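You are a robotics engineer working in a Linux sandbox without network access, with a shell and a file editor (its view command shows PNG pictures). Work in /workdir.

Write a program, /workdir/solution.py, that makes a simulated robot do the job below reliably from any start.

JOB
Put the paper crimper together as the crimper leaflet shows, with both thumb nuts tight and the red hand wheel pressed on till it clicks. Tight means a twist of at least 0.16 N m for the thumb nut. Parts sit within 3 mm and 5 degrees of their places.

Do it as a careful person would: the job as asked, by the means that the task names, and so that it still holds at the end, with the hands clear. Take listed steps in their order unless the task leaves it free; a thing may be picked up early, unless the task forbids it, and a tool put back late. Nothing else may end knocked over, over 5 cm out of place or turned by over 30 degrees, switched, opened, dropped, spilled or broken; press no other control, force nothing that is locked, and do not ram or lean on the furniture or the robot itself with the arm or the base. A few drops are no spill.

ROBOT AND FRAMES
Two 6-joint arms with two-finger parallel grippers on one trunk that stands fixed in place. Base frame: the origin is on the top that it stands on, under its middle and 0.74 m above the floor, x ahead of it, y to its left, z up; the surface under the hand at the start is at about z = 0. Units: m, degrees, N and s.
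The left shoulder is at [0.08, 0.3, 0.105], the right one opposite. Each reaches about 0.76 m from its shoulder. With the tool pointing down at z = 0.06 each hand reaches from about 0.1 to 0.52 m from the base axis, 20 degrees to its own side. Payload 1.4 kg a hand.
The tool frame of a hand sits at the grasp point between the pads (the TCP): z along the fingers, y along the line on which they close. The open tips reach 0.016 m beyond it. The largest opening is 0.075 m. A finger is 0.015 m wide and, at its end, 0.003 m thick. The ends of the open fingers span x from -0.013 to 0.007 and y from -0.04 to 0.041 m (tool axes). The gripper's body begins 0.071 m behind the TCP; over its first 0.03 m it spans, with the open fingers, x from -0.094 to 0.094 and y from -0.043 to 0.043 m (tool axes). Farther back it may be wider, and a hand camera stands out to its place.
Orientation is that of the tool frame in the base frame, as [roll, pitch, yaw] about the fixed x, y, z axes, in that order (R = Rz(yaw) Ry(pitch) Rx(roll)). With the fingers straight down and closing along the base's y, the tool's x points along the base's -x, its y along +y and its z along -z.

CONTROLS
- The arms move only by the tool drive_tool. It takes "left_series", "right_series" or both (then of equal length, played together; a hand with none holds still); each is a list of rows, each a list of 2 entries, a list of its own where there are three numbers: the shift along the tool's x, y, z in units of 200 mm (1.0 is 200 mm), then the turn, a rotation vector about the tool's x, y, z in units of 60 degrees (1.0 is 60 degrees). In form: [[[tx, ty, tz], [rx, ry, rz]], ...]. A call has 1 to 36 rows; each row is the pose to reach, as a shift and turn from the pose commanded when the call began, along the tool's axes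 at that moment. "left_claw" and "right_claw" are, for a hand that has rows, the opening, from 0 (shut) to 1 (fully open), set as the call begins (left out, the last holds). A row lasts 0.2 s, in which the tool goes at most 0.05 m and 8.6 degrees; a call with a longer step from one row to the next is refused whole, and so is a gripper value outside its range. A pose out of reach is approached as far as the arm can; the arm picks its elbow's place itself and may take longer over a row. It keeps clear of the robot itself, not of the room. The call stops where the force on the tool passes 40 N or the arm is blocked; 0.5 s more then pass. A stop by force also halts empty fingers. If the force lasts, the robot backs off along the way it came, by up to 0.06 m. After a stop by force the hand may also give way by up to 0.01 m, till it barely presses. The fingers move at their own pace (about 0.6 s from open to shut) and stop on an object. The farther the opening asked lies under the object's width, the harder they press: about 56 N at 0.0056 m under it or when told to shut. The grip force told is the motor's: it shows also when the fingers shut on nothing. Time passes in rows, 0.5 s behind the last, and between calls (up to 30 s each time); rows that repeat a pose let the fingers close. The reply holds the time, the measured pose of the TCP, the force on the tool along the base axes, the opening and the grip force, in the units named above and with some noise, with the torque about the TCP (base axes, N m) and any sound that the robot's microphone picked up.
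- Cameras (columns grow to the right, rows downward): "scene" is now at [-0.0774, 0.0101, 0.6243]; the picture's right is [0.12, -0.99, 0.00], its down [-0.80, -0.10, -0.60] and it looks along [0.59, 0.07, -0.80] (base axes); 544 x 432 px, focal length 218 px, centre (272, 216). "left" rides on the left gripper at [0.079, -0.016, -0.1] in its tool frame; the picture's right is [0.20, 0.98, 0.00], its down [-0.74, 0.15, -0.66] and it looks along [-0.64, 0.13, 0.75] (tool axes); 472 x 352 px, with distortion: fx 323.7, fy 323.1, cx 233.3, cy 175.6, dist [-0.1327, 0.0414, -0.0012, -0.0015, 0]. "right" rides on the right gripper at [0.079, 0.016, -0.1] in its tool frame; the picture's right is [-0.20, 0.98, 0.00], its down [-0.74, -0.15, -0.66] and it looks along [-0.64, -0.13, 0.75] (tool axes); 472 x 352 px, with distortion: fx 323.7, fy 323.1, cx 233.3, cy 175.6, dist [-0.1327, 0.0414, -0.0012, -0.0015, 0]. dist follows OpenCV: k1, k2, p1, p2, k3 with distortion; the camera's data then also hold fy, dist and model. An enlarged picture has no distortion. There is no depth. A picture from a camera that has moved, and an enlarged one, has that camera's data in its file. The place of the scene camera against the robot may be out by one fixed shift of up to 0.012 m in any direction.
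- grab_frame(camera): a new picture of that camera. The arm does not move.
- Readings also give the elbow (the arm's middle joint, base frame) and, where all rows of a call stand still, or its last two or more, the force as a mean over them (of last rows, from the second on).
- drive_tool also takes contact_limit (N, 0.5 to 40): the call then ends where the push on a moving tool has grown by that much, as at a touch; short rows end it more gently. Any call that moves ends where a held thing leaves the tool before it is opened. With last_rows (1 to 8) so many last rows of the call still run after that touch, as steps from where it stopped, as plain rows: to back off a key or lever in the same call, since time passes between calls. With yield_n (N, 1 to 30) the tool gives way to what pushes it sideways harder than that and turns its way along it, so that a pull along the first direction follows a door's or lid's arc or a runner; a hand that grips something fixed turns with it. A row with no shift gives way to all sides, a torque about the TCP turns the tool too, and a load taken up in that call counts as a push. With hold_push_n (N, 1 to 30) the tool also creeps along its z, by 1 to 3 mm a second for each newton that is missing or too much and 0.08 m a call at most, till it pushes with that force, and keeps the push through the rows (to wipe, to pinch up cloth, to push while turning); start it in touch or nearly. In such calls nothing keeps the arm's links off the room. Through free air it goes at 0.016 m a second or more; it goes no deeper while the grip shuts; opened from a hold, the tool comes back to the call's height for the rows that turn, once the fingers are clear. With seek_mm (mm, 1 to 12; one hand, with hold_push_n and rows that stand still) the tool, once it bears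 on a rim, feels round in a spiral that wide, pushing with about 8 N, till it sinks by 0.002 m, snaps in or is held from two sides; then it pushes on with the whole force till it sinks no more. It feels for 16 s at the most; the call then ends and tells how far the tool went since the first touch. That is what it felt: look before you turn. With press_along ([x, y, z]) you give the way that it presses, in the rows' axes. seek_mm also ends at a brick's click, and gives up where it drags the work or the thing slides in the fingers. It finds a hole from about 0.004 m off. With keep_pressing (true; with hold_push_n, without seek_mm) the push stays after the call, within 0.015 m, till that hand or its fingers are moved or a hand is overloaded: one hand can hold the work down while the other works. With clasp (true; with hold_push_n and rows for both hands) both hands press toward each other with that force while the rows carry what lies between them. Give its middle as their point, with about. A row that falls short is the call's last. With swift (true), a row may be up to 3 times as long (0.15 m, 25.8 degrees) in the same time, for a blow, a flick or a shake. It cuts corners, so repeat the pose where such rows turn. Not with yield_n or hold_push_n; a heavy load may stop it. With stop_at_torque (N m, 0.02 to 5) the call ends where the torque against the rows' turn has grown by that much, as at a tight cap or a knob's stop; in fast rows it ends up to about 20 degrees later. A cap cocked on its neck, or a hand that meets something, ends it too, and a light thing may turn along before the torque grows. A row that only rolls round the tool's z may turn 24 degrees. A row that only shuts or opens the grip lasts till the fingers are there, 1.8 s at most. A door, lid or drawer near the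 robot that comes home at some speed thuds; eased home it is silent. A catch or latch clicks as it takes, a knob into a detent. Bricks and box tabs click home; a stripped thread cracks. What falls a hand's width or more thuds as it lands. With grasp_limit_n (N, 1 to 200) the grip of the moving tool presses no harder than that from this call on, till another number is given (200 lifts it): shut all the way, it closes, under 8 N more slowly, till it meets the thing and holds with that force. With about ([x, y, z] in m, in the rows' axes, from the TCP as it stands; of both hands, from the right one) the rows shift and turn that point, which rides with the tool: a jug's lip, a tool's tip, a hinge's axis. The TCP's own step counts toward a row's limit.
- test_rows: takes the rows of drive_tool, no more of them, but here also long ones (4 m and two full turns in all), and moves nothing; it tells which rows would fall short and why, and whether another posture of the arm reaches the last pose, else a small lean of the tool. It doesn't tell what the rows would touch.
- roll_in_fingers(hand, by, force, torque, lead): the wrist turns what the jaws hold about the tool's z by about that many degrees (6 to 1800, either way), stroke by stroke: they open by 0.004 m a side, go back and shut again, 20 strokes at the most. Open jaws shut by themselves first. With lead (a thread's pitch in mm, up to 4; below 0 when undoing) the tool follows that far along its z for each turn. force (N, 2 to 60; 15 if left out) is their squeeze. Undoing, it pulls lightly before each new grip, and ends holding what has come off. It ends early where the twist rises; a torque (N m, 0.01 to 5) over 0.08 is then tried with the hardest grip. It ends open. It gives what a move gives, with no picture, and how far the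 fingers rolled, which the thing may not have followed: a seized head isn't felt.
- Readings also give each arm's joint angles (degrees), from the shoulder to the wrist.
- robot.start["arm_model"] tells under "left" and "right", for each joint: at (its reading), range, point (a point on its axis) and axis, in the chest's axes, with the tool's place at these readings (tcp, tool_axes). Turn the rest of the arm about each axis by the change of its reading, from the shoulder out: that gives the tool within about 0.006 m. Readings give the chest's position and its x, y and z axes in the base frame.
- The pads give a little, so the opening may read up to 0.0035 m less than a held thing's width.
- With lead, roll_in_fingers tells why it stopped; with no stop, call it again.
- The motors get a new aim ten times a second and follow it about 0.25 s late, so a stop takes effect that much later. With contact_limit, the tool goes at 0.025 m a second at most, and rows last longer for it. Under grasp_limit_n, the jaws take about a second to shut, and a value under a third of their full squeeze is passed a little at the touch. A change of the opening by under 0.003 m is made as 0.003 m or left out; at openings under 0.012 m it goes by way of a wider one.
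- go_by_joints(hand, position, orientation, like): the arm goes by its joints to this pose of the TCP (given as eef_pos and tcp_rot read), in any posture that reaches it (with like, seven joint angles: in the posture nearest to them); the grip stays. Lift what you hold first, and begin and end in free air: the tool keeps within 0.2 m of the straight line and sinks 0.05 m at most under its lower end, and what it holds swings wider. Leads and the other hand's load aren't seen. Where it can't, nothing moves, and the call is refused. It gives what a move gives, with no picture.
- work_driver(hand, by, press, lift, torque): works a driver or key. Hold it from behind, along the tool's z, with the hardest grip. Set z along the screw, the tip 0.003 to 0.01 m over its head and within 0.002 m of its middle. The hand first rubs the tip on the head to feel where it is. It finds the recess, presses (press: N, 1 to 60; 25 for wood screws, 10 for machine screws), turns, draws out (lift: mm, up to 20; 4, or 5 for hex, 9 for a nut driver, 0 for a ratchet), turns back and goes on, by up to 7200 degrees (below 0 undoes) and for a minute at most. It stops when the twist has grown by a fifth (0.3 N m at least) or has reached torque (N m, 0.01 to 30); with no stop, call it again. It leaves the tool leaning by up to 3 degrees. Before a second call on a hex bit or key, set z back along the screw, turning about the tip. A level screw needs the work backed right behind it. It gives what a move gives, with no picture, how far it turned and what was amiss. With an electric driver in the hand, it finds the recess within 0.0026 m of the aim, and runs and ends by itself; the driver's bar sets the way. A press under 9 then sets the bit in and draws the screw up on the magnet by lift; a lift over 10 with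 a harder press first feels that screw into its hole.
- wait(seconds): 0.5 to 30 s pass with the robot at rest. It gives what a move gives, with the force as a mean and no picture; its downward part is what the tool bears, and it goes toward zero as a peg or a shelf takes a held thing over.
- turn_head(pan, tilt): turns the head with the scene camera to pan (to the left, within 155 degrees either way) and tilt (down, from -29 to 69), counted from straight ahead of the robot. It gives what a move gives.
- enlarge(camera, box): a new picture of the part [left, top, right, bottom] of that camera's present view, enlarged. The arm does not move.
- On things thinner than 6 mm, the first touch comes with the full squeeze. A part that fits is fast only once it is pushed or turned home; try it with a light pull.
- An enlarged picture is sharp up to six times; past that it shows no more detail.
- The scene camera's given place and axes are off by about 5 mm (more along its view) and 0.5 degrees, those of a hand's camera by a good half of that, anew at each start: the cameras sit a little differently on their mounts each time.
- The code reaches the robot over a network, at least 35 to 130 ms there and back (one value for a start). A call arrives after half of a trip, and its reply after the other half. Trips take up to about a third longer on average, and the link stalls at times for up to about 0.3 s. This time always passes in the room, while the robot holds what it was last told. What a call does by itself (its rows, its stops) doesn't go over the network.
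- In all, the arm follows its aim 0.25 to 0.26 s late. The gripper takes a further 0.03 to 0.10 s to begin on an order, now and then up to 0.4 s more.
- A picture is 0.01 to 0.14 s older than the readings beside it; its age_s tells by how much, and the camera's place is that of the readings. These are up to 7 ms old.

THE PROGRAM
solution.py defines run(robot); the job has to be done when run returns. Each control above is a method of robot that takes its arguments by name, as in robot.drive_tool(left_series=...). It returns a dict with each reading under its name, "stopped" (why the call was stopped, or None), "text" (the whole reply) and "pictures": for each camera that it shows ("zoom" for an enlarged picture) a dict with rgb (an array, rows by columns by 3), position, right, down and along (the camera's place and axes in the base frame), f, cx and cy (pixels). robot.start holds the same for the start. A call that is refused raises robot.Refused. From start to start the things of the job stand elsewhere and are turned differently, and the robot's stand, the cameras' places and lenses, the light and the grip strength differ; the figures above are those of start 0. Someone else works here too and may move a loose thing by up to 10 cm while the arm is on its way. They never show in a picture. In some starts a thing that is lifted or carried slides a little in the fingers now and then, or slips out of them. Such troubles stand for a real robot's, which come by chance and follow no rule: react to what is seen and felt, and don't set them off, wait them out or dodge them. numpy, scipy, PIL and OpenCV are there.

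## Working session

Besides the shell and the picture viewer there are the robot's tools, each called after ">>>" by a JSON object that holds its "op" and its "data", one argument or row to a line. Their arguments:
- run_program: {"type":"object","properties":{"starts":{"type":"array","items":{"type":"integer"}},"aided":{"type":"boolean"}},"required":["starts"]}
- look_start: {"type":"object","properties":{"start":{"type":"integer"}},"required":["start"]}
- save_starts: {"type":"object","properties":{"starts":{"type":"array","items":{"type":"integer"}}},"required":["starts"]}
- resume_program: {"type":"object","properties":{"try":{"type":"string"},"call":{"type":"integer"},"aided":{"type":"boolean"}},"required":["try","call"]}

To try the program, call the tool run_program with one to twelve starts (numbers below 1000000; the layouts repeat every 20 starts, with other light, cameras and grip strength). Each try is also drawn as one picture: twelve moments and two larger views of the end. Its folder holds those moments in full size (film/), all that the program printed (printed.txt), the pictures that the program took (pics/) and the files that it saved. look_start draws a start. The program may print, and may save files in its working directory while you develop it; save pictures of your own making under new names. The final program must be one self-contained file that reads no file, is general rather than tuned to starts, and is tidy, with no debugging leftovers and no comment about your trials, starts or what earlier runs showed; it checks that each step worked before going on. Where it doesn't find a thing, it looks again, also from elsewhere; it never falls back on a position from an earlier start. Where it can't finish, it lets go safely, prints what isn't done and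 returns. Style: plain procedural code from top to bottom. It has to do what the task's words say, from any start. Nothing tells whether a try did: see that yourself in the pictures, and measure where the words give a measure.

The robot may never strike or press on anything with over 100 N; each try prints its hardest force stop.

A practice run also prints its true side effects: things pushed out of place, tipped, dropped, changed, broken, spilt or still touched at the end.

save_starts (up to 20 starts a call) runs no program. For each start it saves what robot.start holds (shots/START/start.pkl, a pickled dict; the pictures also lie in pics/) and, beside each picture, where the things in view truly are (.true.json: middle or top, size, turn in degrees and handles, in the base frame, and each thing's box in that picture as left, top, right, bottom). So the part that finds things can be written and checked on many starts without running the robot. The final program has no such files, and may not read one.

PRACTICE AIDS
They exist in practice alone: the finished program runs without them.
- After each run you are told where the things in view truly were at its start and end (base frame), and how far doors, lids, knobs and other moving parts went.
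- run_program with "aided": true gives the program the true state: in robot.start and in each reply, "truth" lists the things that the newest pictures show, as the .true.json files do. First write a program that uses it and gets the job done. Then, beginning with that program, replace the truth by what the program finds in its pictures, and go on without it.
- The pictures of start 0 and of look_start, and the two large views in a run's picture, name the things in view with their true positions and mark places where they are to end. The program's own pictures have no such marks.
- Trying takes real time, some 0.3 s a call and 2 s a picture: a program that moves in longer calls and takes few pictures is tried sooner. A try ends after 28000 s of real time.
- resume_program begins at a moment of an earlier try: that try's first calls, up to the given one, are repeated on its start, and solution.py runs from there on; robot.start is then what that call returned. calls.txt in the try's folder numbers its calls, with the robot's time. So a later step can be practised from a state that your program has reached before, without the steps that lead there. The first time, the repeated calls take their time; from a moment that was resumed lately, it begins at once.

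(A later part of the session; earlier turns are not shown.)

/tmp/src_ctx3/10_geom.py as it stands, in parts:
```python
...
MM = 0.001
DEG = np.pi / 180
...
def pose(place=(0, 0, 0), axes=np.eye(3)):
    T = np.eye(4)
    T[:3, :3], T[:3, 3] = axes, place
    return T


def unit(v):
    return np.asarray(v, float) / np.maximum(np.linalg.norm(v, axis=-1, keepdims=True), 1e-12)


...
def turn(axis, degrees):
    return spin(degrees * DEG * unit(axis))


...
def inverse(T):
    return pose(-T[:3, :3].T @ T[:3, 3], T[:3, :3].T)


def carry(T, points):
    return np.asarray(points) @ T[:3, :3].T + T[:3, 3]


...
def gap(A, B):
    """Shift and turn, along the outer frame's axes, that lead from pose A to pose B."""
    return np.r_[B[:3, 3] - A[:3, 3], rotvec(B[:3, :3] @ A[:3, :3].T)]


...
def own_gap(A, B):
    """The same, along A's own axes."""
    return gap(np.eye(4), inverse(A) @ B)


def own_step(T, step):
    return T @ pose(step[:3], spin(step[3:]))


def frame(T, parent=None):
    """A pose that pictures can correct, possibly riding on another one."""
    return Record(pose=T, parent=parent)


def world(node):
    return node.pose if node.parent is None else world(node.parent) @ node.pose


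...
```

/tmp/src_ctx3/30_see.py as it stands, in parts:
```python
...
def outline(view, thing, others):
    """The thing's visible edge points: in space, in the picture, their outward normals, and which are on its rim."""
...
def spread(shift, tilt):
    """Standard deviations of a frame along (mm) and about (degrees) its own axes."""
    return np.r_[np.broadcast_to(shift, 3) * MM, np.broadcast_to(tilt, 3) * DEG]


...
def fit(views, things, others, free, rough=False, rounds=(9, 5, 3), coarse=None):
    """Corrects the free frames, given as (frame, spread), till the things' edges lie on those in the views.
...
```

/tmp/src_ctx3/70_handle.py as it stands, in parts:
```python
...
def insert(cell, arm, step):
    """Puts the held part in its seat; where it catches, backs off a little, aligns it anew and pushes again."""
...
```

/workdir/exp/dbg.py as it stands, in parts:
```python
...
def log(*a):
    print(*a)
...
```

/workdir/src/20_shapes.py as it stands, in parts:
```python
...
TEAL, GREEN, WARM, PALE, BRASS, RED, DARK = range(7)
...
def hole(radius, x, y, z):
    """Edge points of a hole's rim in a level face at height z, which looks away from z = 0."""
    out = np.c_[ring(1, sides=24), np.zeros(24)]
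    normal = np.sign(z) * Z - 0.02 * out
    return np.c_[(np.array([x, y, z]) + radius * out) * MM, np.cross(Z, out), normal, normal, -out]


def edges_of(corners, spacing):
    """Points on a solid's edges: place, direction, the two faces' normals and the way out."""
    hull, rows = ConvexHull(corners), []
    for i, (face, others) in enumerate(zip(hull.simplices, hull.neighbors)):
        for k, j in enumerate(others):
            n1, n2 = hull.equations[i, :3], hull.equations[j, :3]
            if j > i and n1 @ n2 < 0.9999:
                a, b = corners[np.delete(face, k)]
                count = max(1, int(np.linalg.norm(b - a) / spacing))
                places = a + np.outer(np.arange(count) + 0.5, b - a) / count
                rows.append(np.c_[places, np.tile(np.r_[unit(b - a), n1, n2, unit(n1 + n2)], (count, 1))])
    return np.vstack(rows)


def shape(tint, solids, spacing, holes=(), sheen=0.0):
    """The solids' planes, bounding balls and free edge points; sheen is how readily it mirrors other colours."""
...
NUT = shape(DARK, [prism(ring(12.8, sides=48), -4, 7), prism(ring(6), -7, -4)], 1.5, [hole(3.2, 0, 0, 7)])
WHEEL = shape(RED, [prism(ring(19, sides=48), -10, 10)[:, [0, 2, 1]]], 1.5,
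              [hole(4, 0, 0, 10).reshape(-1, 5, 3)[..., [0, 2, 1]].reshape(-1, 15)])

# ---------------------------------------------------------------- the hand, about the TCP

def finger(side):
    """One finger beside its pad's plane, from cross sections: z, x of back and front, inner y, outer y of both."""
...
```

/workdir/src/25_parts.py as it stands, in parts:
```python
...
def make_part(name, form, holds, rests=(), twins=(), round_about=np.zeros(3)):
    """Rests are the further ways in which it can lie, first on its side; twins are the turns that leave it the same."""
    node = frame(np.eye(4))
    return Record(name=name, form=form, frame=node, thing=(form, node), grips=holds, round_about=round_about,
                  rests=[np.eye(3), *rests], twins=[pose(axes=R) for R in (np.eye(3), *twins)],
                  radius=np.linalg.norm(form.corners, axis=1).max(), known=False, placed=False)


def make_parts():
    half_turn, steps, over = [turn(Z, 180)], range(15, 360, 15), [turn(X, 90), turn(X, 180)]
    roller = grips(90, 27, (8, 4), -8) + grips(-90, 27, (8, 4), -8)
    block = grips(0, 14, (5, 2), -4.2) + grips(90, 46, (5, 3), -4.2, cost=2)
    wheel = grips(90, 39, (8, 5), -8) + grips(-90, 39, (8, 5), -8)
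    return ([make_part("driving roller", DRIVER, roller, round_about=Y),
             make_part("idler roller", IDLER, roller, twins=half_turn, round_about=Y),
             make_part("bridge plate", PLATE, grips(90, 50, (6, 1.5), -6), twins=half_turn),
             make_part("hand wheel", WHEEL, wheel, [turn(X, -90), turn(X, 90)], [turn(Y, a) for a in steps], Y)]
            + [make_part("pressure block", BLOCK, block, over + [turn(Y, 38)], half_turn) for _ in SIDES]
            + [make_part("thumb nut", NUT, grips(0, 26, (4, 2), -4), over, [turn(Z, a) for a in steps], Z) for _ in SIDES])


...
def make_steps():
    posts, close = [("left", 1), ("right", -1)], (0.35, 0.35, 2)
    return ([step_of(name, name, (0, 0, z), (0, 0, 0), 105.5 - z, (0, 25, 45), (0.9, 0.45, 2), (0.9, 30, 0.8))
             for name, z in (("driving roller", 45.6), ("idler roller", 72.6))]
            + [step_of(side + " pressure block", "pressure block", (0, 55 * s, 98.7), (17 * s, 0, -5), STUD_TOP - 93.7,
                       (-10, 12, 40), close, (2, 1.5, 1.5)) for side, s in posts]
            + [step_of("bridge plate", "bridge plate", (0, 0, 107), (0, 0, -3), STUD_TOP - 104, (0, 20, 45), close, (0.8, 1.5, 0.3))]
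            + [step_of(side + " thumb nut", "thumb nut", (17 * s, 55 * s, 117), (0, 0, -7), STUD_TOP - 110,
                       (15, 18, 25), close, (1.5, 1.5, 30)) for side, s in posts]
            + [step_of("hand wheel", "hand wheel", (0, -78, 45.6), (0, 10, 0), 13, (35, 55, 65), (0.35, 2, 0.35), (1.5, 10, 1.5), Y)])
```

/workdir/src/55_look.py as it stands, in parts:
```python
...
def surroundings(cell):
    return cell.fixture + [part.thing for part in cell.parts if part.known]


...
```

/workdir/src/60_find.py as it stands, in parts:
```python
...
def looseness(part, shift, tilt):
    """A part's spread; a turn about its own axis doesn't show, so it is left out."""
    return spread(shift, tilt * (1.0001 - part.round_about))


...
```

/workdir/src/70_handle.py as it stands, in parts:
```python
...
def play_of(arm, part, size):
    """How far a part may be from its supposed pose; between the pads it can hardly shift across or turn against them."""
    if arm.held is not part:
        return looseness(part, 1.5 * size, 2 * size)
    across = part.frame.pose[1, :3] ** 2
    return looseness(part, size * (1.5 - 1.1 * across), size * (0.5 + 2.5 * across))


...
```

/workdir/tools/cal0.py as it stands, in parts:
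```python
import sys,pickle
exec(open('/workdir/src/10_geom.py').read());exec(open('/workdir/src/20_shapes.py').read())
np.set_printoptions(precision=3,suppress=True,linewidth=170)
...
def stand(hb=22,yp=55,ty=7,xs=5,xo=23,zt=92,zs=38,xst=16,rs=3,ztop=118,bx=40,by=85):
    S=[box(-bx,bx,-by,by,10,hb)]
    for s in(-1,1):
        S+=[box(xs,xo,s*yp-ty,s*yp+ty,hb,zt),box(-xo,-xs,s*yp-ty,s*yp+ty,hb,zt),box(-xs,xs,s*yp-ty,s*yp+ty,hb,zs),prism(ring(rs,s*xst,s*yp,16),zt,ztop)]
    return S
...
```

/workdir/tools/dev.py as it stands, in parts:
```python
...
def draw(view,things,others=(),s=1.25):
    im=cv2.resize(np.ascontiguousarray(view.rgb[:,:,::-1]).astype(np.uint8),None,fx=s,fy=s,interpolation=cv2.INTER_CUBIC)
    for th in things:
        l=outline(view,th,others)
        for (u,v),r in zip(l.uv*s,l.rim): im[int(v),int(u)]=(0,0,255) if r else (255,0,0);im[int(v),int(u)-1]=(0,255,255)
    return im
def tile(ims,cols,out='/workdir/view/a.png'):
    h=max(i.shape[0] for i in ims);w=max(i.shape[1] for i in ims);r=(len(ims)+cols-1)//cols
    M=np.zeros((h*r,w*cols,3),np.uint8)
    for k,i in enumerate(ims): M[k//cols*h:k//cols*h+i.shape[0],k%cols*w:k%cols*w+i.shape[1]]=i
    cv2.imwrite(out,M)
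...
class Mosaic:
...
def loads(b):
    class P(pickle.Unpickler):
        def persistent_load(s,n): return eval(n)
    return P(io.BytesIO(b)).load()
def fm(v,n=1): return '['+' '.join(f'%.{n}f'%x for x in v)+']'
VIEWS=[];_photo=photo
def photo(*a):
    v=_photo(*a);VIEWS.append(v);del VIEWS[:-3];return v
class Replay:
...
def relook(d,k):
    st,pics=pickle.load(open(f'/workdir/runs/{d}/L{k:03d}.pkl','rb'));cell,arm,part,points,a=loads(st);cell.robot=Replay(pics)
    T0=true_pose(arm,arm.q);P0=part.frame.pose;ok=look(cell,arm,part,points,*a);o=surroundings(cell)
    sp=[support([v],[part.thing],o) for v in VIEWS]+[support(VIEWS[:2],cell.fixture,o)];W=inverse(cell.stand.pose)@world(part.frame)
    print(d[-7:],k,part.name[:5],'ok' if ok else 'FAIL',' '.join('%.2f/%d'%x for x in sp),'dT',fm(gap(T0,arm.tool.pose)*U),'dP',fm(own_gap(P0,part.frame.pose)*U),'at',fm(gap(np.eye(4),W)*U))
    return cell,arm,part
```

View /workdir/view/a.png

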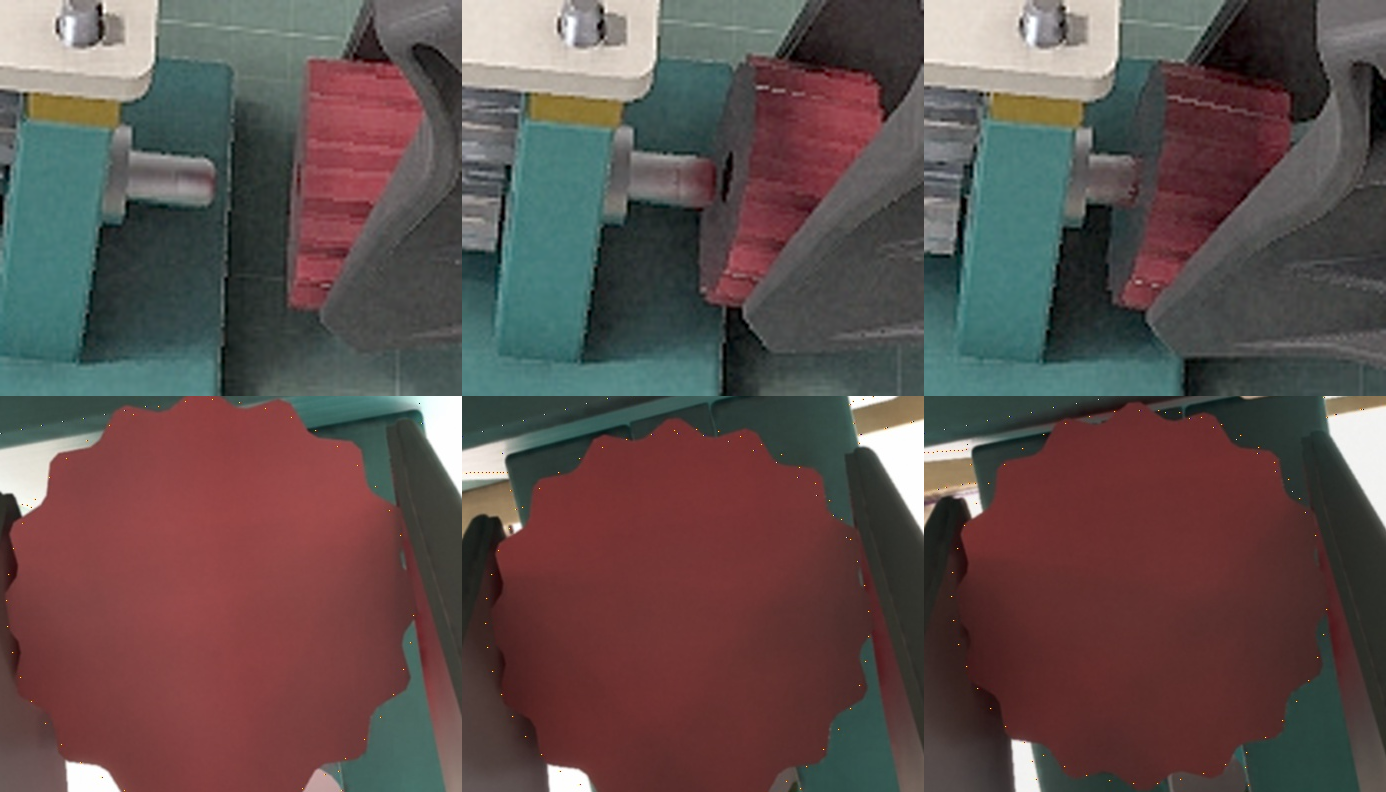

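```bash
cd /workdir && export OMP_NUM_THREADS=1 OPENBLAS_NUM_THREADS=1
cat > /tmp/a.py <<'EOF'
import sys;sys.path.insert(0,'/workdir/tools')
from dev import *
from scipy.optimize import least_squares
for k in (61,62,63,65,71):
    st,pics=pickle.load(open(f'/workdir/runs/021_start18/L{k:03d}.pkl','rb'));cell,arm,part,points,a=loads(st)
    p=pics[1];im=cv2.imdecode(p['rgb'],1).astype(np.float32);im=cv2.GaussianBlur(im,(0,0),.7)
    m=np.log(im[...,0]+6)-np.log(im[...,1]+6);th=.3
    big=cv2.resize(m,None,fx=4,fy=4,interpolation=cv2.INTER_CUBIC)>th
    big=cv2.morphologyEx(big.astype(np.uint8),cv2.MORPH_OPEN,np.ones((9,9)))
    c=max(cv2.findContours(big,cv2.RETR_EXTERNAL,cv2.CHAIN_APPROX_NONE)[0],key=len)[::6,0]/4+.125
    rays=np.c_[(c-[p['cx'],p['cy']])/p['f'],np.ones(len(c))]
    T0=inverse(world(arm.camera))@world(part.frame)@pose(-.01*Y)
    def polar(x):
        T=own_step(T0,np.r_[x[:3]*1e-3,x[3]*DEG,0,x[4]*DEG]);n=T[:3,1];P=carry(inverse(T),rays*((T[:3,3]@n)/(rays@n))[:,None])*1e3
        return np.hypot(P[:,0],P[:,2]),np.arctan2(P[:,2],P[:,0])
    def res(x):
        r,t=polar(x);return r-(19.5-x[5]*(1-np.cos(16*t+x[6]))/2)
    s=min((least_squares(res,[0,0,0,0,0,1.8,ph],loss='cauchy',f_scale=.15) for ph in range(6)),key=lambda s:s.cost)
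    r,t=polar(s.x);u=(16*t+s.x[6]+np.pi)%(2*np.pi)-np.pi
    print(k,fm(s.x,2),'mad %.2f'%np.median(abs(s.fun)),fm([np.median(r[(abs(u)>=a)&(abs(u)<a+np.pi/10)]) for a in np.arange(10)*np.pi/10],2))
EOF
python3 /tmp/a.py; cut -c1-200 runs/021_start18/printed.txt | grep ' L'
```

```text
61 [0.15 -6.41 3.82 -24.67 9.90 0.32 2.11] mad 0.32 [19.53 19.60 19.54 19.41 19.31 19.29 19.31 19.23 19.32 19.30]
62 [0.59 -1.44 2.21 -2.36 0.42 1.51 0.55] mad 0.13 [19.50 19.43 19.26 19.08 18.85 18.68 18.41 18.27 18.18 18.05]
63 [-0.58 -2.13 0.62 -1.45 0.85 1.52 0.63] mad 0.13 [19.49 19.42 19.30 19.07 18.82 18.63 18.42 18.28 18.09 18.02]
65 [-0.29 -2.09 -0.46 4.01 -1.16 1.64 2.19] mad 0.11 [19.56 19.49 19.32 19.06 18.81 18.62 18.38 18.17 18.00 17.98]
71 [-0.60 -0.01 -0.90 9.84 -0.54 1.62 8.53] mad 0.11 [19.57 19.51 19.33 19.08 18.84 18.58 18.38 18.21 18.03 17.97]
 L61 c501 hand  ok sup 0.89/92 0.48/92 0.86/44 0.73/86 dT [-1.3 1.8 -1.5 -0.1 0.1 0.1] dP [-0.5 -1.4 0.0 0.5 0.0 0.5] at [97.1 184.8 29.3 0.3 0.0 0.5]
 L62 c505 hand  ok sup 0.99/58 0.74/60 0.00/0 0.97/63 dT [-0.2 -0.6 -1.8 -0.2 0.1 -0.0] dP [1.0 0.4 -0.3 -1.4 -0.1 -0.3] at [98.0 185.2 29.0 -1.1 -0.0 0.2]
 L63 c509 hand  ok sup 1.00/56 0.77/58 1.00/16 1.00/63 dT [-0.1 0.1 -0.1 -0.0 -0.1 0.0] dP [-0.1 0.3 0.1 0.2 0.2 -1.3] at [98.0 185.5 29.1 -0.9 0.2 -1.2]
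 L64 c518 hand  ok sup 1.00/42 0.69/46 0.82/68 0.83/264 dT [0.0 -1.1 0.3 0.0 0.0 -0.1] dP [-0.1 0.8 1.0 -4.9 0.0 -0.3] at [1.4 -104.8 46.7 -5.1 0.1 -0.1]
 L65 c528 hand  ok sup 0.98/45 0.62/46 0.77/80 0.69/283 dT [-0.6 -0.4 0.1 0.0 0.1 -0.1] dP [-0.1 -0.6 -0.4 -2.9 -0.0 -0.0] at [-0.8 -97.6 45.7 -3.1 1.4 -1.0]
 L66 c537 hand  ok sup 0.96/48 0.66/49 0.75/78 0.69/290 dT [-0.1 -0.3 -0.1 -0.0 0.0 -0.1] dP [0.0 -0.3 -0.1 -1.2 -0.0 0.1] at [-0.2 -97.7 46.1 -4.1 0.4 -0.3]
 L67 c546 hand  ok sup 1.00/50 0.69/50 0.74/80 0.71/295 dT [-0.1 0.0 0.1 -0.0 0.0 -0.0] dP [-0.0 -0.2 -0.1 -0.7 -0.0 -0.1] at [0.1 -97.3 46.7 -4.5 -1.0 0.7]
 L68 c555 hand  ok sup 0.98/49 0.70/50 0.77/79 0.70/302 dT [0.1 -0.1 -0.1 -0.0 0.0 -0.1] dP [0.1 -0.0 0.0 0.1 -0.0 0.1] at [-0.2 -97.2 47.1 -4.4 -0.4 0.4]
 L69 c564 hand  ok sup 0.86/50 0.68/54 0.66/87 0.72/276 dT [0.8 -0.7 -0.4 -0.1 -0.0 -0.2] dP [0.2 -0.8 -0.0 -1.3 -0.0 -0.0] at [0.8 -96.5 45.8 -2.3 3.2 0.3]
 L70 c573 hand  ok sup 0.88/51 0.65/56 0.73/84 0.69/276 dT [0.0 -0.3 -0.1 -0.1 0.0 -0.1] dP [0.2 -0.1 -0.2 -0.8 -0.0 -0.1] at [0.0 -96.1 46.1 -3.0 3.8 0.1]
 L71 c582 hand  ok sup 0.80/50 0.65/56 0.73/86 0.67/288 dT [-0.3 0.0 0.1 -0.0 0.0 0.0] dP [-0.1 0.3 0.2 0.4 -0.0 0.1] at [-0.3 -95.6 46.6 -2.5 3.9 0.0]
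 L72 c595 hand  ok sup 0.98/51 0.68/55 0.71/83 0.79/270 dT [-0.1 -0.5 -0.3 -0.2 0.1 -0.2] dP [-0.3 -0.6 -0.4 0.8 0.0 -0.1] at [-0.5 -87.5 42.8 -0.9 0.4 -1.2]
```

```bash
cd /workdir && export OMP_NUM_THREADS=1 OPENBLAS_NUM_THREADS=1 && cp -r src /tmp/src_ctx4 && python3 - <<'EOF'
import re
p='/workdir/src/20_shapes.py';s=open(p).read()
old=s[s.index('WHEEL = shape('):s.index('\n\n# ---------------------------------------------------------------- the hand')]
s=s.replace(old,'''WHEEL = shape(RED, [np.vstack([lobed(y)[4::8, :3] for y in (-10, 10)])], 1.5, sheen=0.3)
WHEEL.edges = np.vstack([WHEEL.edges[np.abs(WHEEL.edges[:, 4]) > 0.9], lobed(-10), lobed(10),
                         hole(4, 0, 0, 10).reshape(-1, 5, 3)[..., [0, 2, 1]].reshape(-1, 15)])
''')
s=s.replace('''def edges_of(''','''def lobed(y):
    """Edge points of the hand wheel's wavy rim on its face at y."""
    a = np.arange(128) * 2 * np.pi / 128
    places = (18.72 - 0.78 * np.cos(16 * a))[:, None] * np.c_[np.cos(a), 0 * a, np.sin(a)] + y * Y
    along = unit(np.roll(places, -1, 0) - np.roll(places, 1, 0))
    face, side = np.tile(np.sign(y) * Y, (128, 1)), np.cross(Y, along)
    return np.c_[places * MM, along, face, side, unit(face + side)]


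def edges_of(''')
open(p,'w').write(s)
p='/workdir/src/60_find.py';s=open(p).read()
s=s.replace('''    """A part's spread; a turn about its own axis doesn't show, so it is left out."""
    return spread(shift, tilt * (1.0001 - part.round_about))''','''    """A part's spread. A turn about its own axis shows only on the lobed wheel; for the others it is left out."""
    return spread(shift, np.where(part.round_about, 7 if part.form is WHEEL else 1e-4, tilt))''')
open(p,'w').write(s)
p='/workdir/src/25_parts.py';s=open(p).read()
s=s.replace('''make_part("hand wheel", WHEEL, wheel, [turn(X, -90), turn(X, 90)], [turn(Y, a) for a in steps], Y)]''','''make_part("hand wheel", WHEEL, wheel, [turn(X, -90), turn(X, 90), turn(Y, 11)], lobes, Y)]''')
s=s.replace('''    half_turn, steps, over = [turn(Z, 180)], range(15, 360, 15), [turn(X, 90), turn(X, 180)]
''','''    half_turn, over = [turn(Z, 180)], [turn(X, 90), turn(X, 180)]
    lobes, knurls = [turn(Y, 22.5 * k) for k in range(1, 16)], [turn(Z, 15 * k) for k in range(1, 24)]
''').replace("over, [turn(Z, a) for a in steps], Z)","over, knurls, Z)").replace("(1.5, 10, 1.5), Y)","(1.2, 30, 1.2), Y)")
open(p,'w').write(s)
EOF
cat > /tmp/a.py <<'EOF'
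import sys;sys.path.insert(0,'/workdir/tools')
from dev import *
ims=[]
for k in range(61,73):
    cell,arm,part=relook('021_start18',k)
    if k in(62,71): ims+=[draw(v,cell.fixture+[part.thing],surroundings(cell),1)[:352,:472] for v in VIEWS]
tile(ims,3)
EOF
python3 /tmp/a.py | cut -c8-
```

```text
 61 hand  ok 1.00/169 0.50/169 0.93/80 0.72/83 dT [-1.6 3.0 -1.7 -0.1 0.0 0.1] dP [-0.4 -1.3 0.6 0.4 -9.3 -0.0] at [97.2 184.9 29.9 0.2 -9.3 0.0]
 62 hand  ok 0.99/137 0.98/140 0.54/2 0.95/63 dT [-0.1 -0.3 -1.8 -0.2 0.1 -0.0] dP [0.5 -1.4 0.3 -0.4 -9.4 -0.0] at [97.6 183.3 29.6 -0.1 -9.3 0.4]
 63 hand  ok 0.99/137 0.98/138 0.97/33 0.98/59 dT [-0.1 1.2 -0.0 0.0 -0.1 0.0] dP [-0.7 -0.6 0.7 1.0 -9.3 -0.1] at [97.3 184.6 29.7 -0.1 -9.3 0.1]
 64 hand  ok 1.00/117 0.99/120 0.83/139 0.83/255 dT [-0.0 -0.0 0.1 0.1 0.1 -0.1] dP [-0.2 -0.5 0.9 -4.5 -3.2 -0.8] at [1.3 -105.1 46.6 -4.6 -3.1 -0.7]
 65 hand  ok 0.99/117 0.99/118 0.84/147 0.69/279 dT [-0.7 0.3 -0.0 0.0 0.1 -0.0] dP [-0.2 -1.8 -0.6 -2.9 -2.9 -0.2] at [-1.0 -98.0 45.4 -3.1 -1.5 -1.2]
 66 hand  ok 1.00/117 0.99/118 0.82/148 0.70/287 dT [-0.2 0.5 -0.2 -0.0 0.0 -0.1] dP [-0.1 -1.3 -0.3 -0.3 -2.9 -0.7] at [-0.4 -98.0 45.8 -3.2 -2.5 -1.0]
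 67 hand  ok 0.99/120 0.99/122 0.82/151 0.72/294 dT [-0.1 0.6 0.1 0.0 0.0 -0.0] dP [-0.1 -1.1 -0.3 -0.3 -2.7 -0.6] at [-0.0 -97.6 46.5 -4.1 -3.7 0.4]
 68 hand  ok 1.00/120 0.98/122 0.86/151 0.70/298 dT [-0.0 0.5 -0.1 -0.0 0.0 -0.0] dP [-0.1 -0.9 -0.2 0.6 -2.7 -0.5] at [-0.4 -97.5 46.9 -3.9 -3.1 -0.1]
 69 hand  ok 0.98/125 0.96/126 0.80/151 0.72/273 dT [0.8 -0.4 -0.4 -0.1 -0.0 -0.2] dP [-0.2 -1.5 -0.6 -2.0 -2.4 -0.7] at [0.4 -97.0 45.3 -3.0 0.8 -0.3]
 70 hand  ok 0.99/125 0.96/128 0.79/154 0.70/279 dT [-0.0 -0.1 -0.1 -0.1 0.0 -0.1] dP [-0.3 -0.6 -0.5 -0.4 -2.5 -0.7] at [-0.5 -96.3 45.8 -2.5 1.3 -0.5]
 71 hand  ok 0.99/124 0.96/127 0.84/151 0.67/285 dT [-0.4 0.4 0.0 -0.0 0.0 0.0] dP [-0.5 -0.5 -0.3 0.7 -2.5 -0.6] at [-0.8 -96.1 46.1 -2.3 1.5 -0.7]
 72 hand  ok 0.99/123 0.98/129 0.82/148 0.78/266 dT [-0.1 -0.0 -0.4 -0.2 0.1 -0.3] dP [-0.5 -1.0 -0.5 1.1 -2.7 -0.5] at [-0.8 -87.5 42.8 -0.6 -2.3 -1.5]
```

View /workdir/view/a.png

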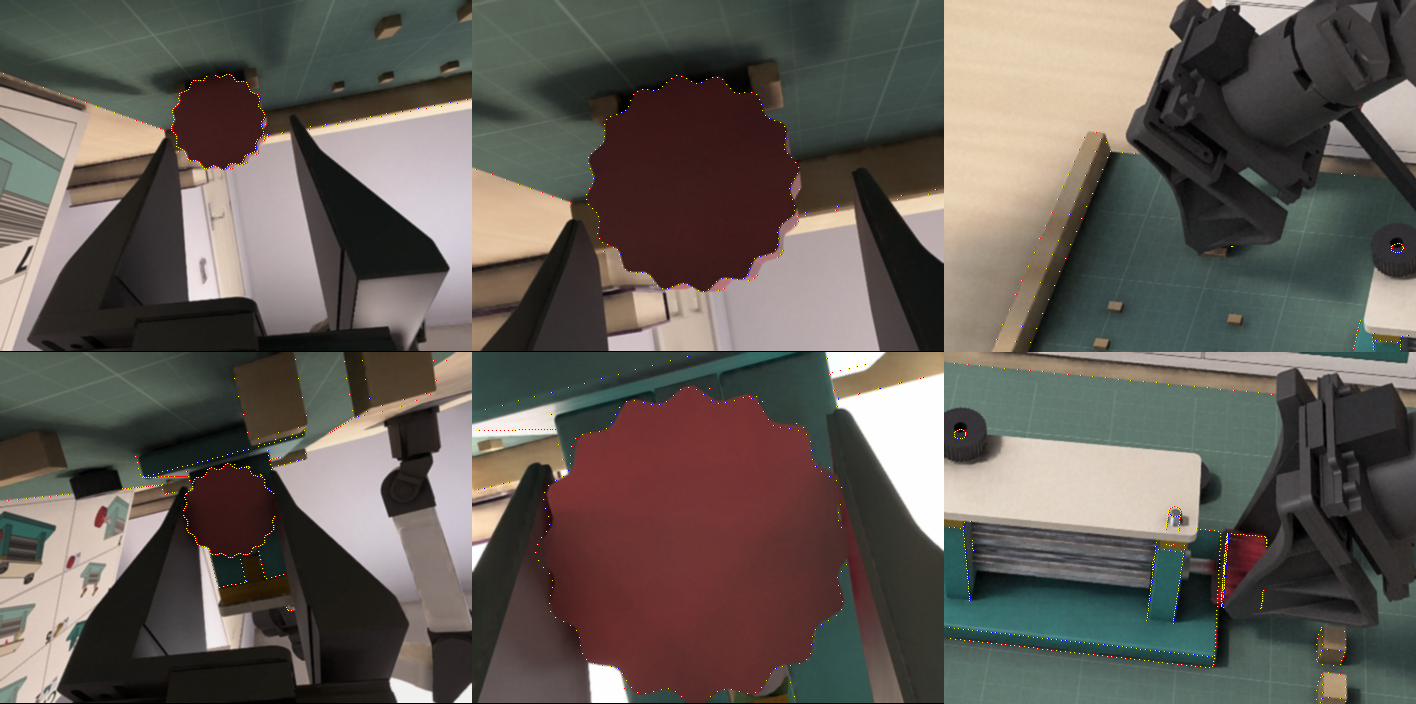

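```bash
cd /workdir && export OMP_NUM_THREADS=1 OPENBLAS_NUM_THREADS=1 && cat > /tmp/a.py <<'EOF'
import sys;sys.path.insert(0,'/workdir/tools')
from dev import *
st,pics=pickle.load(open(f'/workdir/runs/021_start18/L064.pkl','rb'));P0=loads(st)[2].frame.pose
ims=[]
for k in range(64,73):
    st,pics=pickle.load(open(f'/workdir/runs/021_start18/L{k:03d}.pkl','rb'));cell,arm,part,points,a=loads(st);cell.robot=Replay(pics)
    views=[photo(cell, arm), photo(cell, arm, points), photo(cell, None, points)];o=surroundings(cell);T0=arm.tool.pose;out=''
    for name,vs in(('hand',views[:2]),('all',views)):
        arm.tool.pose=T0;part.frame.pose=P0
        for _ in range(2): cov=fit(vs,cell.fixture+[part.thing],o,[(arm.tool,spread(2.5,.7)),(part.frame,play_of(arm,part,1))],rounds=(14,9,5,3))
        out+=' %s %s at %s'%(name,fm(own_gap(P0,part.frame.pose)*U),fm(gap(cell.stand.pose,world(part.frame))*U))
    print(k,out)
    if k in(64,66,71):
        im=draw(views[2],[part.thing],o,4);ims.append(im[160*4:280*4,215*4:335*4])
        ims.append(cv2.resize(np.uint8(255*views[2].tints[RED][160:280,215:335,None].repeat(3,2)),None,fx=4,fy=4))
        print(views[2].chroma[215,262:282,0].round(2))
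tile(ims[::2]+ims[1::2],3)
EOF
python3 /tmp/a.py
```

```text
64  hand [-0.4 -1.1 1.3 -1.7 -3.5 -0.0] at [1.5 -107.9 47.4 -1.9 -3.3 0.0] all [-0.1 -0.6 1.0 -4.3 -3.2 -1.1] at [1.7 -104.7 46.7 -4.4 -3.0 -1.3]
[-0.29 -0.27 -0.23 -0.25 -0.24 -0.19 -0.21 -0.22 -0.22 -0.21 -0.19 -0.2  -0.22 -0.21 -0.18 -0.19 -0.21 -0.22 -0.2  -0.14]
65  hand [-0.4 -1.2 1.3 -1.7 -3.4 -0.0] at [-0.3 -99.5 46.4 2.9 -2.0 -1.0] all [-0.3 -1.1 0.5 -7.8 -2.9 -0.7] at [-0.3 -97.7 45.3 -3.2 -1.5 -1.9]
66  hand [-0.4 -1.2 1.3 -1.7 -3.5 -0.0] at [0.3 -99.0 46.8 3.2 -3.1 -0.3] all [-0.1 -1.2 0.5 -7.8 -3.1 -1.8] at [0.4 -97.3 45.8 -2.9 -2.6 -2.3]
[ 0.38  0.47  0.55  0.61  0.72  0.78  0.67  0.32 -0.08 -0.25 -0.25 -0.21 -0.18 -0.11 -0.02  0.08  0.1   0.09  0.13  0.31]
67  hand [-0.4 -1.2 1.3 -1.6 -3.5 -0.0] at [0.8 -98.3 47.7 3.6 -4.3 0.9] all [-0.2 -1.2 0.4 -8.9 -2.8 -1.6] at [0.9 -97.0 46.6 -3.7 -3.7 -0.8]
68  hand [-0.4 -1.2 1.3 -1.9 -3.4 -0.1] at [0.4 -98.2 47.9 3.3 -3.7 0.4] all [-0.2 -1.3 0.4 -8.9 -2.8 -1.3] at [0.5 -96.9 46.9 -3.7 -3.1 -0.9]
69  hand [-0.4 -1.2 1.3 -1.7 -3.4 -0.0] at [1.3 -96.3 46.6 6.8 -0.1 -0.0] all [-0.2 -1.9 0.2 -11.2 -2.6 -1.8] at [1.5 -96.5 45.3 -2.7 0.6 -1.6]
70  hand [-0.4 -1.2 1.4 -1.5 -3.4 -0.0] at [0.2 -96.0 47.2 7.2 0.5 -0.3] all [-0.2 -1.8 0.2 -11.3 -2.6 -1.8] at [0.4 -96.0 45.9 -2.6 1.4 -1.7]
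71  hand [-0.4 -1.2 1.3 -1.6 -3.4 -0.0] at [0.0 -96.0 47.5 7.1 0.6 -0.3] all [-0.2 -1.8 0.2 -11.1 -2.6 -1.7] at [0.1 -95.7 46.2 -2.5 1.5 -1.7]
[0.3  0.35 0.42 0.49 0.57 0.65 0.72 0.82 0.87 0.67 0.27 0.13 0.17 0.22 0.16 0.15 0.18 0.24 0.36 0.53]
72  hand [-0.4 -1.2 1.3 -1.7 -3.4 -0.1] at [-0.1 -87.1 44.0 7.9 -3.0 -1.3] all [-0.3 -2.1 0.2 -10.4 -2.8 -1.2] at [0.1 -87.2 42.8 -0.8 -2.3 -2.5]
```

View /workdir/view/a.png

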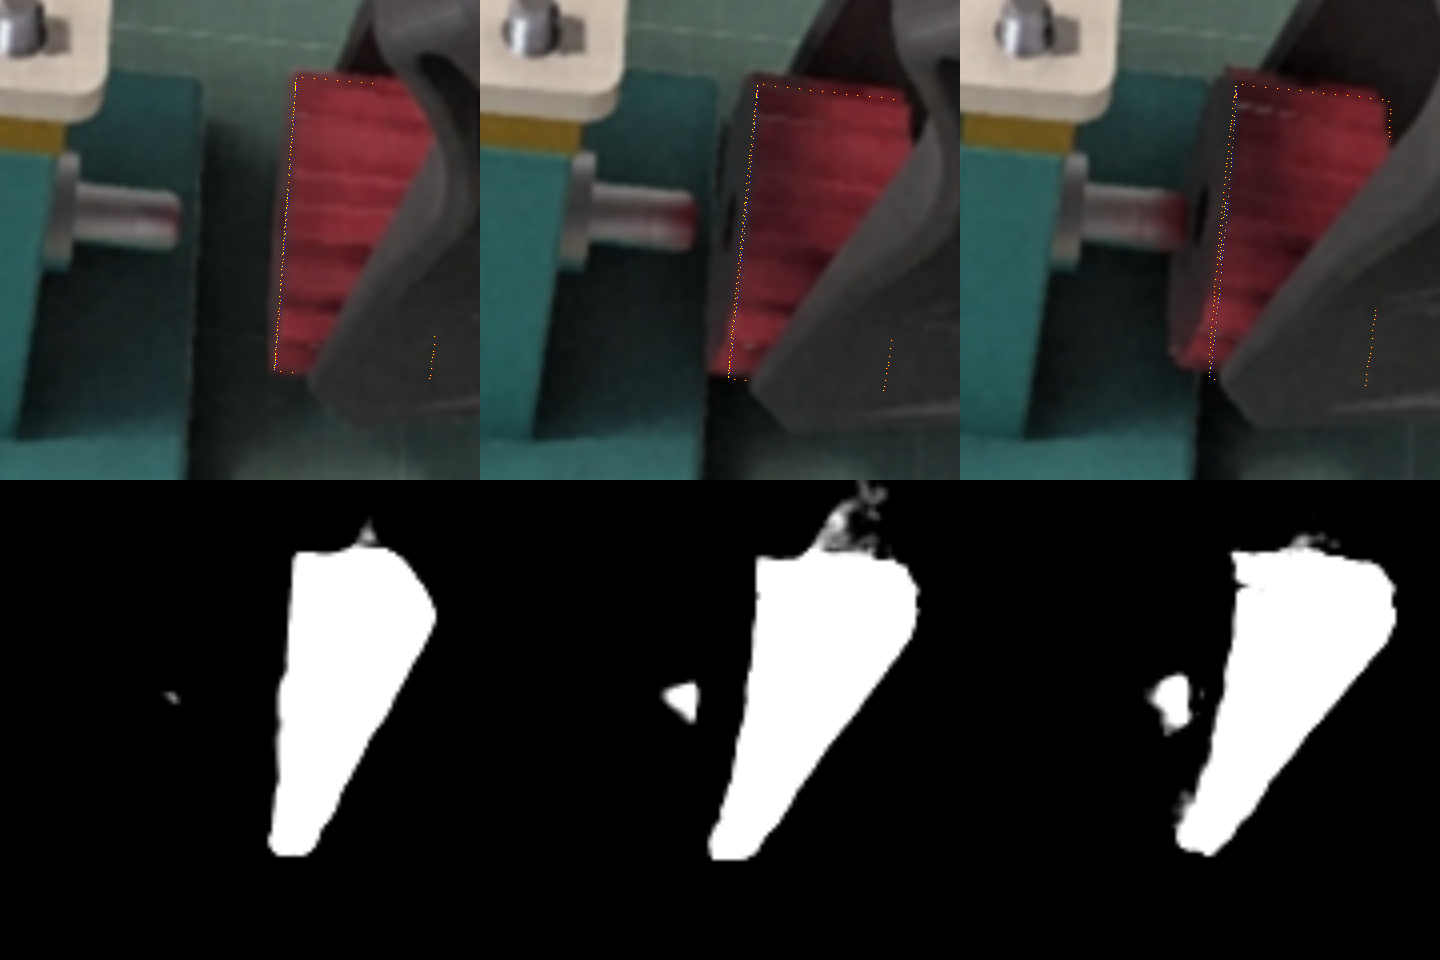

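```bash
cd /workdir && export OMP_NUM_THREADS=1 OPENBLAS_NUM_THREADS=1 && python3 - <<'EOF'
p='/workdir/src/20_shapes.py';s=open(p).read()
s=s.replace('''    """Edge points of the hand wheel's wavy rim on its face at y."""''','''    """Edge points of the hand wheel's wavy rim at y. The face counts as dished: seen at a graze it loses its colour."""''')
s=s.replace('''    return np.c_[places * MM, along, face, side, unit(face + side)]''','''    return np.c_[places * MM, along, unit(face - 0.35 * unit(places * [1, 0, 1])), side, unit(face + side)]''')
s=s.replace("], 1.5, sheen=0.3)\nWHEEL.edges","], 1.5)\nWHEEL.edges")
open(p,'w').write(s)
EOF
python3 /tmp/a.py | grep -v '^\['; cat /tmp/f.py; cat /tmp/g.py
```

```text
64  hand [-0.4 -1.1 1.3 -1.7 -3.5 -0.0] at [1.5 -108.0 47.4 -1.9 -3.3 0.0] all [-0.2 -0.6 1.0 -4.3 -3.2 -1.1] at [1.7 -104.7 46.7 -4.5 -3.0 -1.3]
65  hand [-0.4 -1.2 1.3 -1.7 -3.4 -0.0] at [-0.3 -99.5 46.4 2.9 -2.0 -1.0] all [-0.1 -0.9 0.6 -7.0 -3.0 -1.6] at [-0.2 -97.4 45.5 -2.4 -1.5 -2.8]
66  hand [-0.4 -1.2 1.3 -1.7 -3.5 -0.0] at [0.3 -99.0 46.8 3.1 -3.1 -0.3] all [-0.1 -1.1 0.5 -7.7 -3.1 -2.0] at [0.4 -97.3 45.8 -2.8 -2.6 -2.4]
67  hand [-0.4 -1.2 1.3 -1.7 -3.5 -0.0] at [0.8 -98.3 47.7 3.5 -4.3 0.9] all [-0.2 -1.2 0.4 -8.9 -2.9 -1.7] at [0.9 -96.9 46.6 -3.6 -3.7 -1.0]
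68  hand [-0.4 -1.2 1.3 -1.9 -3.4 -0.1] at [0.4 -98.2 47.9 3.3 -3.7 0.4] all [-0.2 -1.3 0.4 -8.9 -2.8 -1.4] at [0.5 -96.9 46.9 -3.6 -3.1 -1.0]
69  hand [-0.4 -1.2 1.3 -1.7 -3.4 -0.0] at [1.3 -96.3 46.6 6.8 -0.1 -0.0] all [-0.2 -1.9 0.2 -11.2 -2.7 -1.9] at [1.5 -96.5 45.3 -2.6 0.6 -1.7]
70  hand [-0.4 -1.2 1.4 -1.5 -3.4 -0.0] at [0.2 -96.0 47.2 7.2 0.5 -0.3] all [-0.2 -1.8 0.2 -11.4 -2.6 -1.8] at [0.4 -96.0 45.9 -2.7 1.4 -1.7]
71  hand [-0.4 -1.2 1.3 -1.6 -3.4 -0.0] at [0.0 -96.0 47.5 7.2 0.6 -0.3] all [-0.1 -1.7 0.2 -11.0 -2.6 -2.0] at [0.2 -95.6 46.2 -2.3 1.5 -2.0]
72  hand [-0.4 -1.2 1.3 -1.7 -3.4 -0.1] at [-0.1 -87.1 44.0 7.9 -2.9 -1.2] all [-0.3 -2.1 0.3 -10.3 -2.8 -1.2] at [0.1 -87.2 42.8 -0.7 -2.3 -2.5]
import sys;sys.path.insert(0,'/workdir/tools')
from dev import *
def test(n):
    m=Mosaic(n);cell=m.cell;cell.room.insert(0,(CHOCKS,cell.stand));cell.stand.parent=None;t=time.time()
    survey(cell);s=[t for t in m.truth if t['name']=='crimper stand'][0]['centre'];o='%d t%.0f'%(n,time.time()-t)
    for p in cell.parts:
        if not p.known: o+=' | %s MISSING'%p.name;continue
        W=inverse(cell.stand.pose)@p.frame.pose;c=carry(W,(p.form.corners.min(0)+p.form.corners.max(0))/2)
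        t=min([t for t in m.truth if t['name']==p.name],key=lambda t:np.linalg.norm(np.array(t['centre'])-[s[0],s[1],0]-c))
        o+=' | %s %s t%.0f/%d'%(p.name[-3:],fm((c-np.array(t['centre'])+[s[0],s[1],0])*1e3,0),angle(W[:3,2],Z),t['tilt']) 
    return o+'\n'
if __name__=='__main__':
    from multiprocessing import Pool
    print(''.join(Pool(2).map(test,[1,4,6,10,12,13,14,15,16,18])))
import sys;sys.path.insert(0,'/workdir/tools')
from dev import *
cell0,_,_,_=loads(open('/workdir/runs/013_start18/s0.pkl','rb').read())
def test(n):
    m=Mosaic(n);cell=m.cell;cell.room.insert(0,(CHOCKS,cell.stand));cell.stand.parent=None
    for a in cell.arms: a.errors[6:9]=np.r_[cell.stand.pose[:2,3],0]-np.r_[[t for t in m.truth if t['name']=='crimper stand'][0]['centre'][:2],0]
    survey(cell);o=''
    for step in make_steps()[:4]:
        parts=[p for p in cell.parts if p.name==step.name and p.known and not p.placed]
        for k in range(4):
            t=time.time();way=choose(cell,step,parts)
            if not way: o+='\n  %d %s NONE %d'%(n,step.label,len(parts));break
            A=world(way.part.frame)@way.take.twin@way.grip.pose;B=way.goal@way.put.twin@way.grip.pose
            hp=lambda T:'%.0f/%.0f'%(np.arctan2(-T[0,1],T[1,1])/DEG,np.arctan2(-T[2,0],-T[2,2])/DEG)
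            o+='\n  %d %-12s %s c%.1f w%.0f %s>%s op %.0f %.0f t%.0f'%(n,step.label[:12],way.arm.name[0],way.cost,way.grip.width*1e3,hp(A),hp(B),(way.take.opening-way.grip.width)*1e3,(way.put.opening-way.grip.width)*1e3,time.time()-t)
            way.part.frame.pose=way.goal
            if way.direct: way.part.placed=True;break
            o+=' stage '+fm(carry(inverse(cell.stand.pose),way.goal[:3,3])*1e3,0)
    return o
if __name__=='__main__':
    from multiprocessing import Pool
    print(''.join(Pool(2).map(test,[int(a) for a in sys.argv[1:]])))
```

```bash
cd /workdir && export OMP_NUM_THREADS=1 OPENBLAS_NUM_THREADS=1 && sed -i 's/(18.72 - 0.78 \* np.cos(16 \* a))/(19.5 - 0.8 * np.cos(16 * a))/' src/20_shapes.py && python3 /tmp/a.py | grep -v '^\[' | sed -n '1p;3p;6p;8p;9p'; sed -i 's/unit(face - 0.35 \* unit/unit(face - 0.0 * unit/' src/20_shapes.py;  python3 /tmp/a.py | grep -v '^\[' | sed -n '1p;3p;6p;8p;9p'
```

```text
64  hand [0.3 3.7 1.1 -1.4 -3.5 0.1] at [2.2 -103.1 47.2 -1.6 -3.4 0.2] all [0.3 3.7 1.0 -2.3 -3.5 -0.5] at [2.2 -104.1 47.2 -2.5 -3.3 -0.4]
66  hand [0.3 3.7 1.1 -1.4 -3.5 0.1] at [0.9 -94.1 47.0 3.4 -3.1 -0.1] all [0.5 3.0 0.3 -7.9 -3.1 -1.8] at [1.0 -97.2 46.5 -3.1 -2.7 -2.0]
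69  hand [0.3 3.7 1.1 -1.5 -3.4 0.1] at [1.9 -91.4 47.1 7.1 -0.2 0.1] all [0.5 2.5 -0.1 -11.5 -2.7 -1.8] at [1.8 -96.5 46.1 -3.1 0.5 -1.4]
71  hand [0.3 3.7 1.1 -1.3 -3.4 0.1] at [0.6 -91.2 48.0 7.4 0.6 -0.1] all [0.5 2.5 -0.1 -11.5 -2.6 -1.8] at [0.4 -95.6 47.0 -2.9 1.4 -1.6]
72  hand [0.3 3.6 1.1 -1.5 -3.4 0.1] at [0.6 -82.2 44.6 8.1 -3.0 -1.1] all [0.4 2.4 0.0 -10.4 -3.0 -1.0] at [0.5 -87.1 43.6 -0.8 -2.5 -2.1]
64  hand [0.3 3.7 1.1 -1.4 -3.5 0.1] at [2.2 -103.1 47.2 -1.6 -3.4 0.2] all [0.3 3.6 1.0 -2.0 -3.5 -0.4] at [2.2 -104.0 47.2 -2.2 -3.3 -0.3]
66  hand [0.3 3.7 1.1 -1.4 -3.5 0.1] at [0.9 -94.1 47.0 3.4 -3.1 -0.1] all [0.5 3.0 0.3 -7.9 -3.2 -1.8] at [1.0 -97.2 46.5 -3.1 -2.7 -1.9]
69  hand [0.3 3.7 1.1 -1.5 -3.4 0.1] at [1.9 -91.4 47.1 7.1 -0.2 0.1] all [0.5 2.5 -0.1 -11.4 -2.7 -1.9] at [1.8 -96.4 46.1 -2.9 0.5 -1.5]
71  hand [0.3 3.7 1.1 -1.3 -3.4 0.1] at [0.6 -91.2 48.0 7.4 0.6 -0.1] all [0.5 2.5 -0.1 -11.5 -2.6 -1.6] at [0.4 -95.7 46.9 -2.9 1.4 -1.4]
72  hand [0.3 3.6 1.1 -1.5 -3.4 0.1] at [0.6 -82.2 44.6 8.1 -3.0 -1.1] all [0.4 2.5 0.0 -10.4 -2.9 -1.0] at [0.5 -87.1 43.6 -0.8 -2.5 -2.0]
```

```bash
cd /workdir && export OMP_NUM_THREADS=1 OPENBLAS_NUM_THREADS=1 && sed -i 's/unit(face - 0.0 \* unit/unit(face - 0.35 * unit/' src/20_shapes.py; cat > /tmp/a.py <<'EOF'
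import sys;sys.path.insert(0,'/workdir/tools')
from dev import *
st,pics=pickle.load(open(f'/workdir/runs/021_start18/L064.pkl','rb'));P0=loads(st)[2].frame.pose
ims=[]
for k in (66,71):
    st,pics=pickle.load(open(f'/workdir/runs/021_start18/L{k:03d}.pkl','rb'));cell,arm,part,points,a=loads(st);cell.robot=Replay(pics)
    views=[photo(cell, arm), photo(cell, arm, points), photo(cell, None, points)];o=surroundings(cell);T0=arm.tool.pose;out=''
    part.frame.pose=P0
    for name,vs,rounds in(('hand',views[:2],(14,9,5,3)),('all',views,(5,3)),('all',views,(14,9,5,3))):
        for _ in range(2): cov=fit(vs,cell.fixture+[part.thing],o,[(arm.tool,spread(2.5,.7)),(part.frame,play_of(arm,part,1))],rounds=rounds)
        print(k,name,fm(own_gap(P0,part.frame.pose)*U),fm(gap(cell.stand.pose,world(part.frame))*U))
        im=draw(views[2],[part.thing],o,4);l=outline(views[2],part.thing,o)
        for uv,n in zip(l.uv*4,l.normal): cv2.line(im,tuple(int(x) for x in uv),tuple(int(x) for x in uv+8*n),(255,255,0),1)
        ims.append(im[165*4:265*4,245*4:335*4])
tile(ims,3)
EOF
python3 /tmp/a.py
```

```text
66 hand [0.3 3.7 1.1 -1.4 -3.5 0.1] [0.9 -94.1 47.0 3.4 -3.1 -0.1]
66 all [0.3 3.5 1.1 -1.6 -3.5 -0.2] [0.9 -95.2 47.1 3.3 -3.1 -0.4]
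66 all [0.5 3.1 0.3 -7.8 -3.2 -2.1] [1.0 -97.2 46.6 -3.0 -2.7 -2.3]
71 hand [0.3 3.7 1.1 -1.3 -3.4 0.1] [0.6 -91.2 48.0 7.4 0.6 -0.1]
71 all [0.2 3.5 1.1 -1.5 -3.4 0.1] [0.6 -92.2 48.0 7.2 0.6 -0.0]
71 all [0.5 2.6 -0.1 -11.4 -2.7 -2.0] [0.4 -95.6 47.0 -2.8 1.4 -1.8]
```

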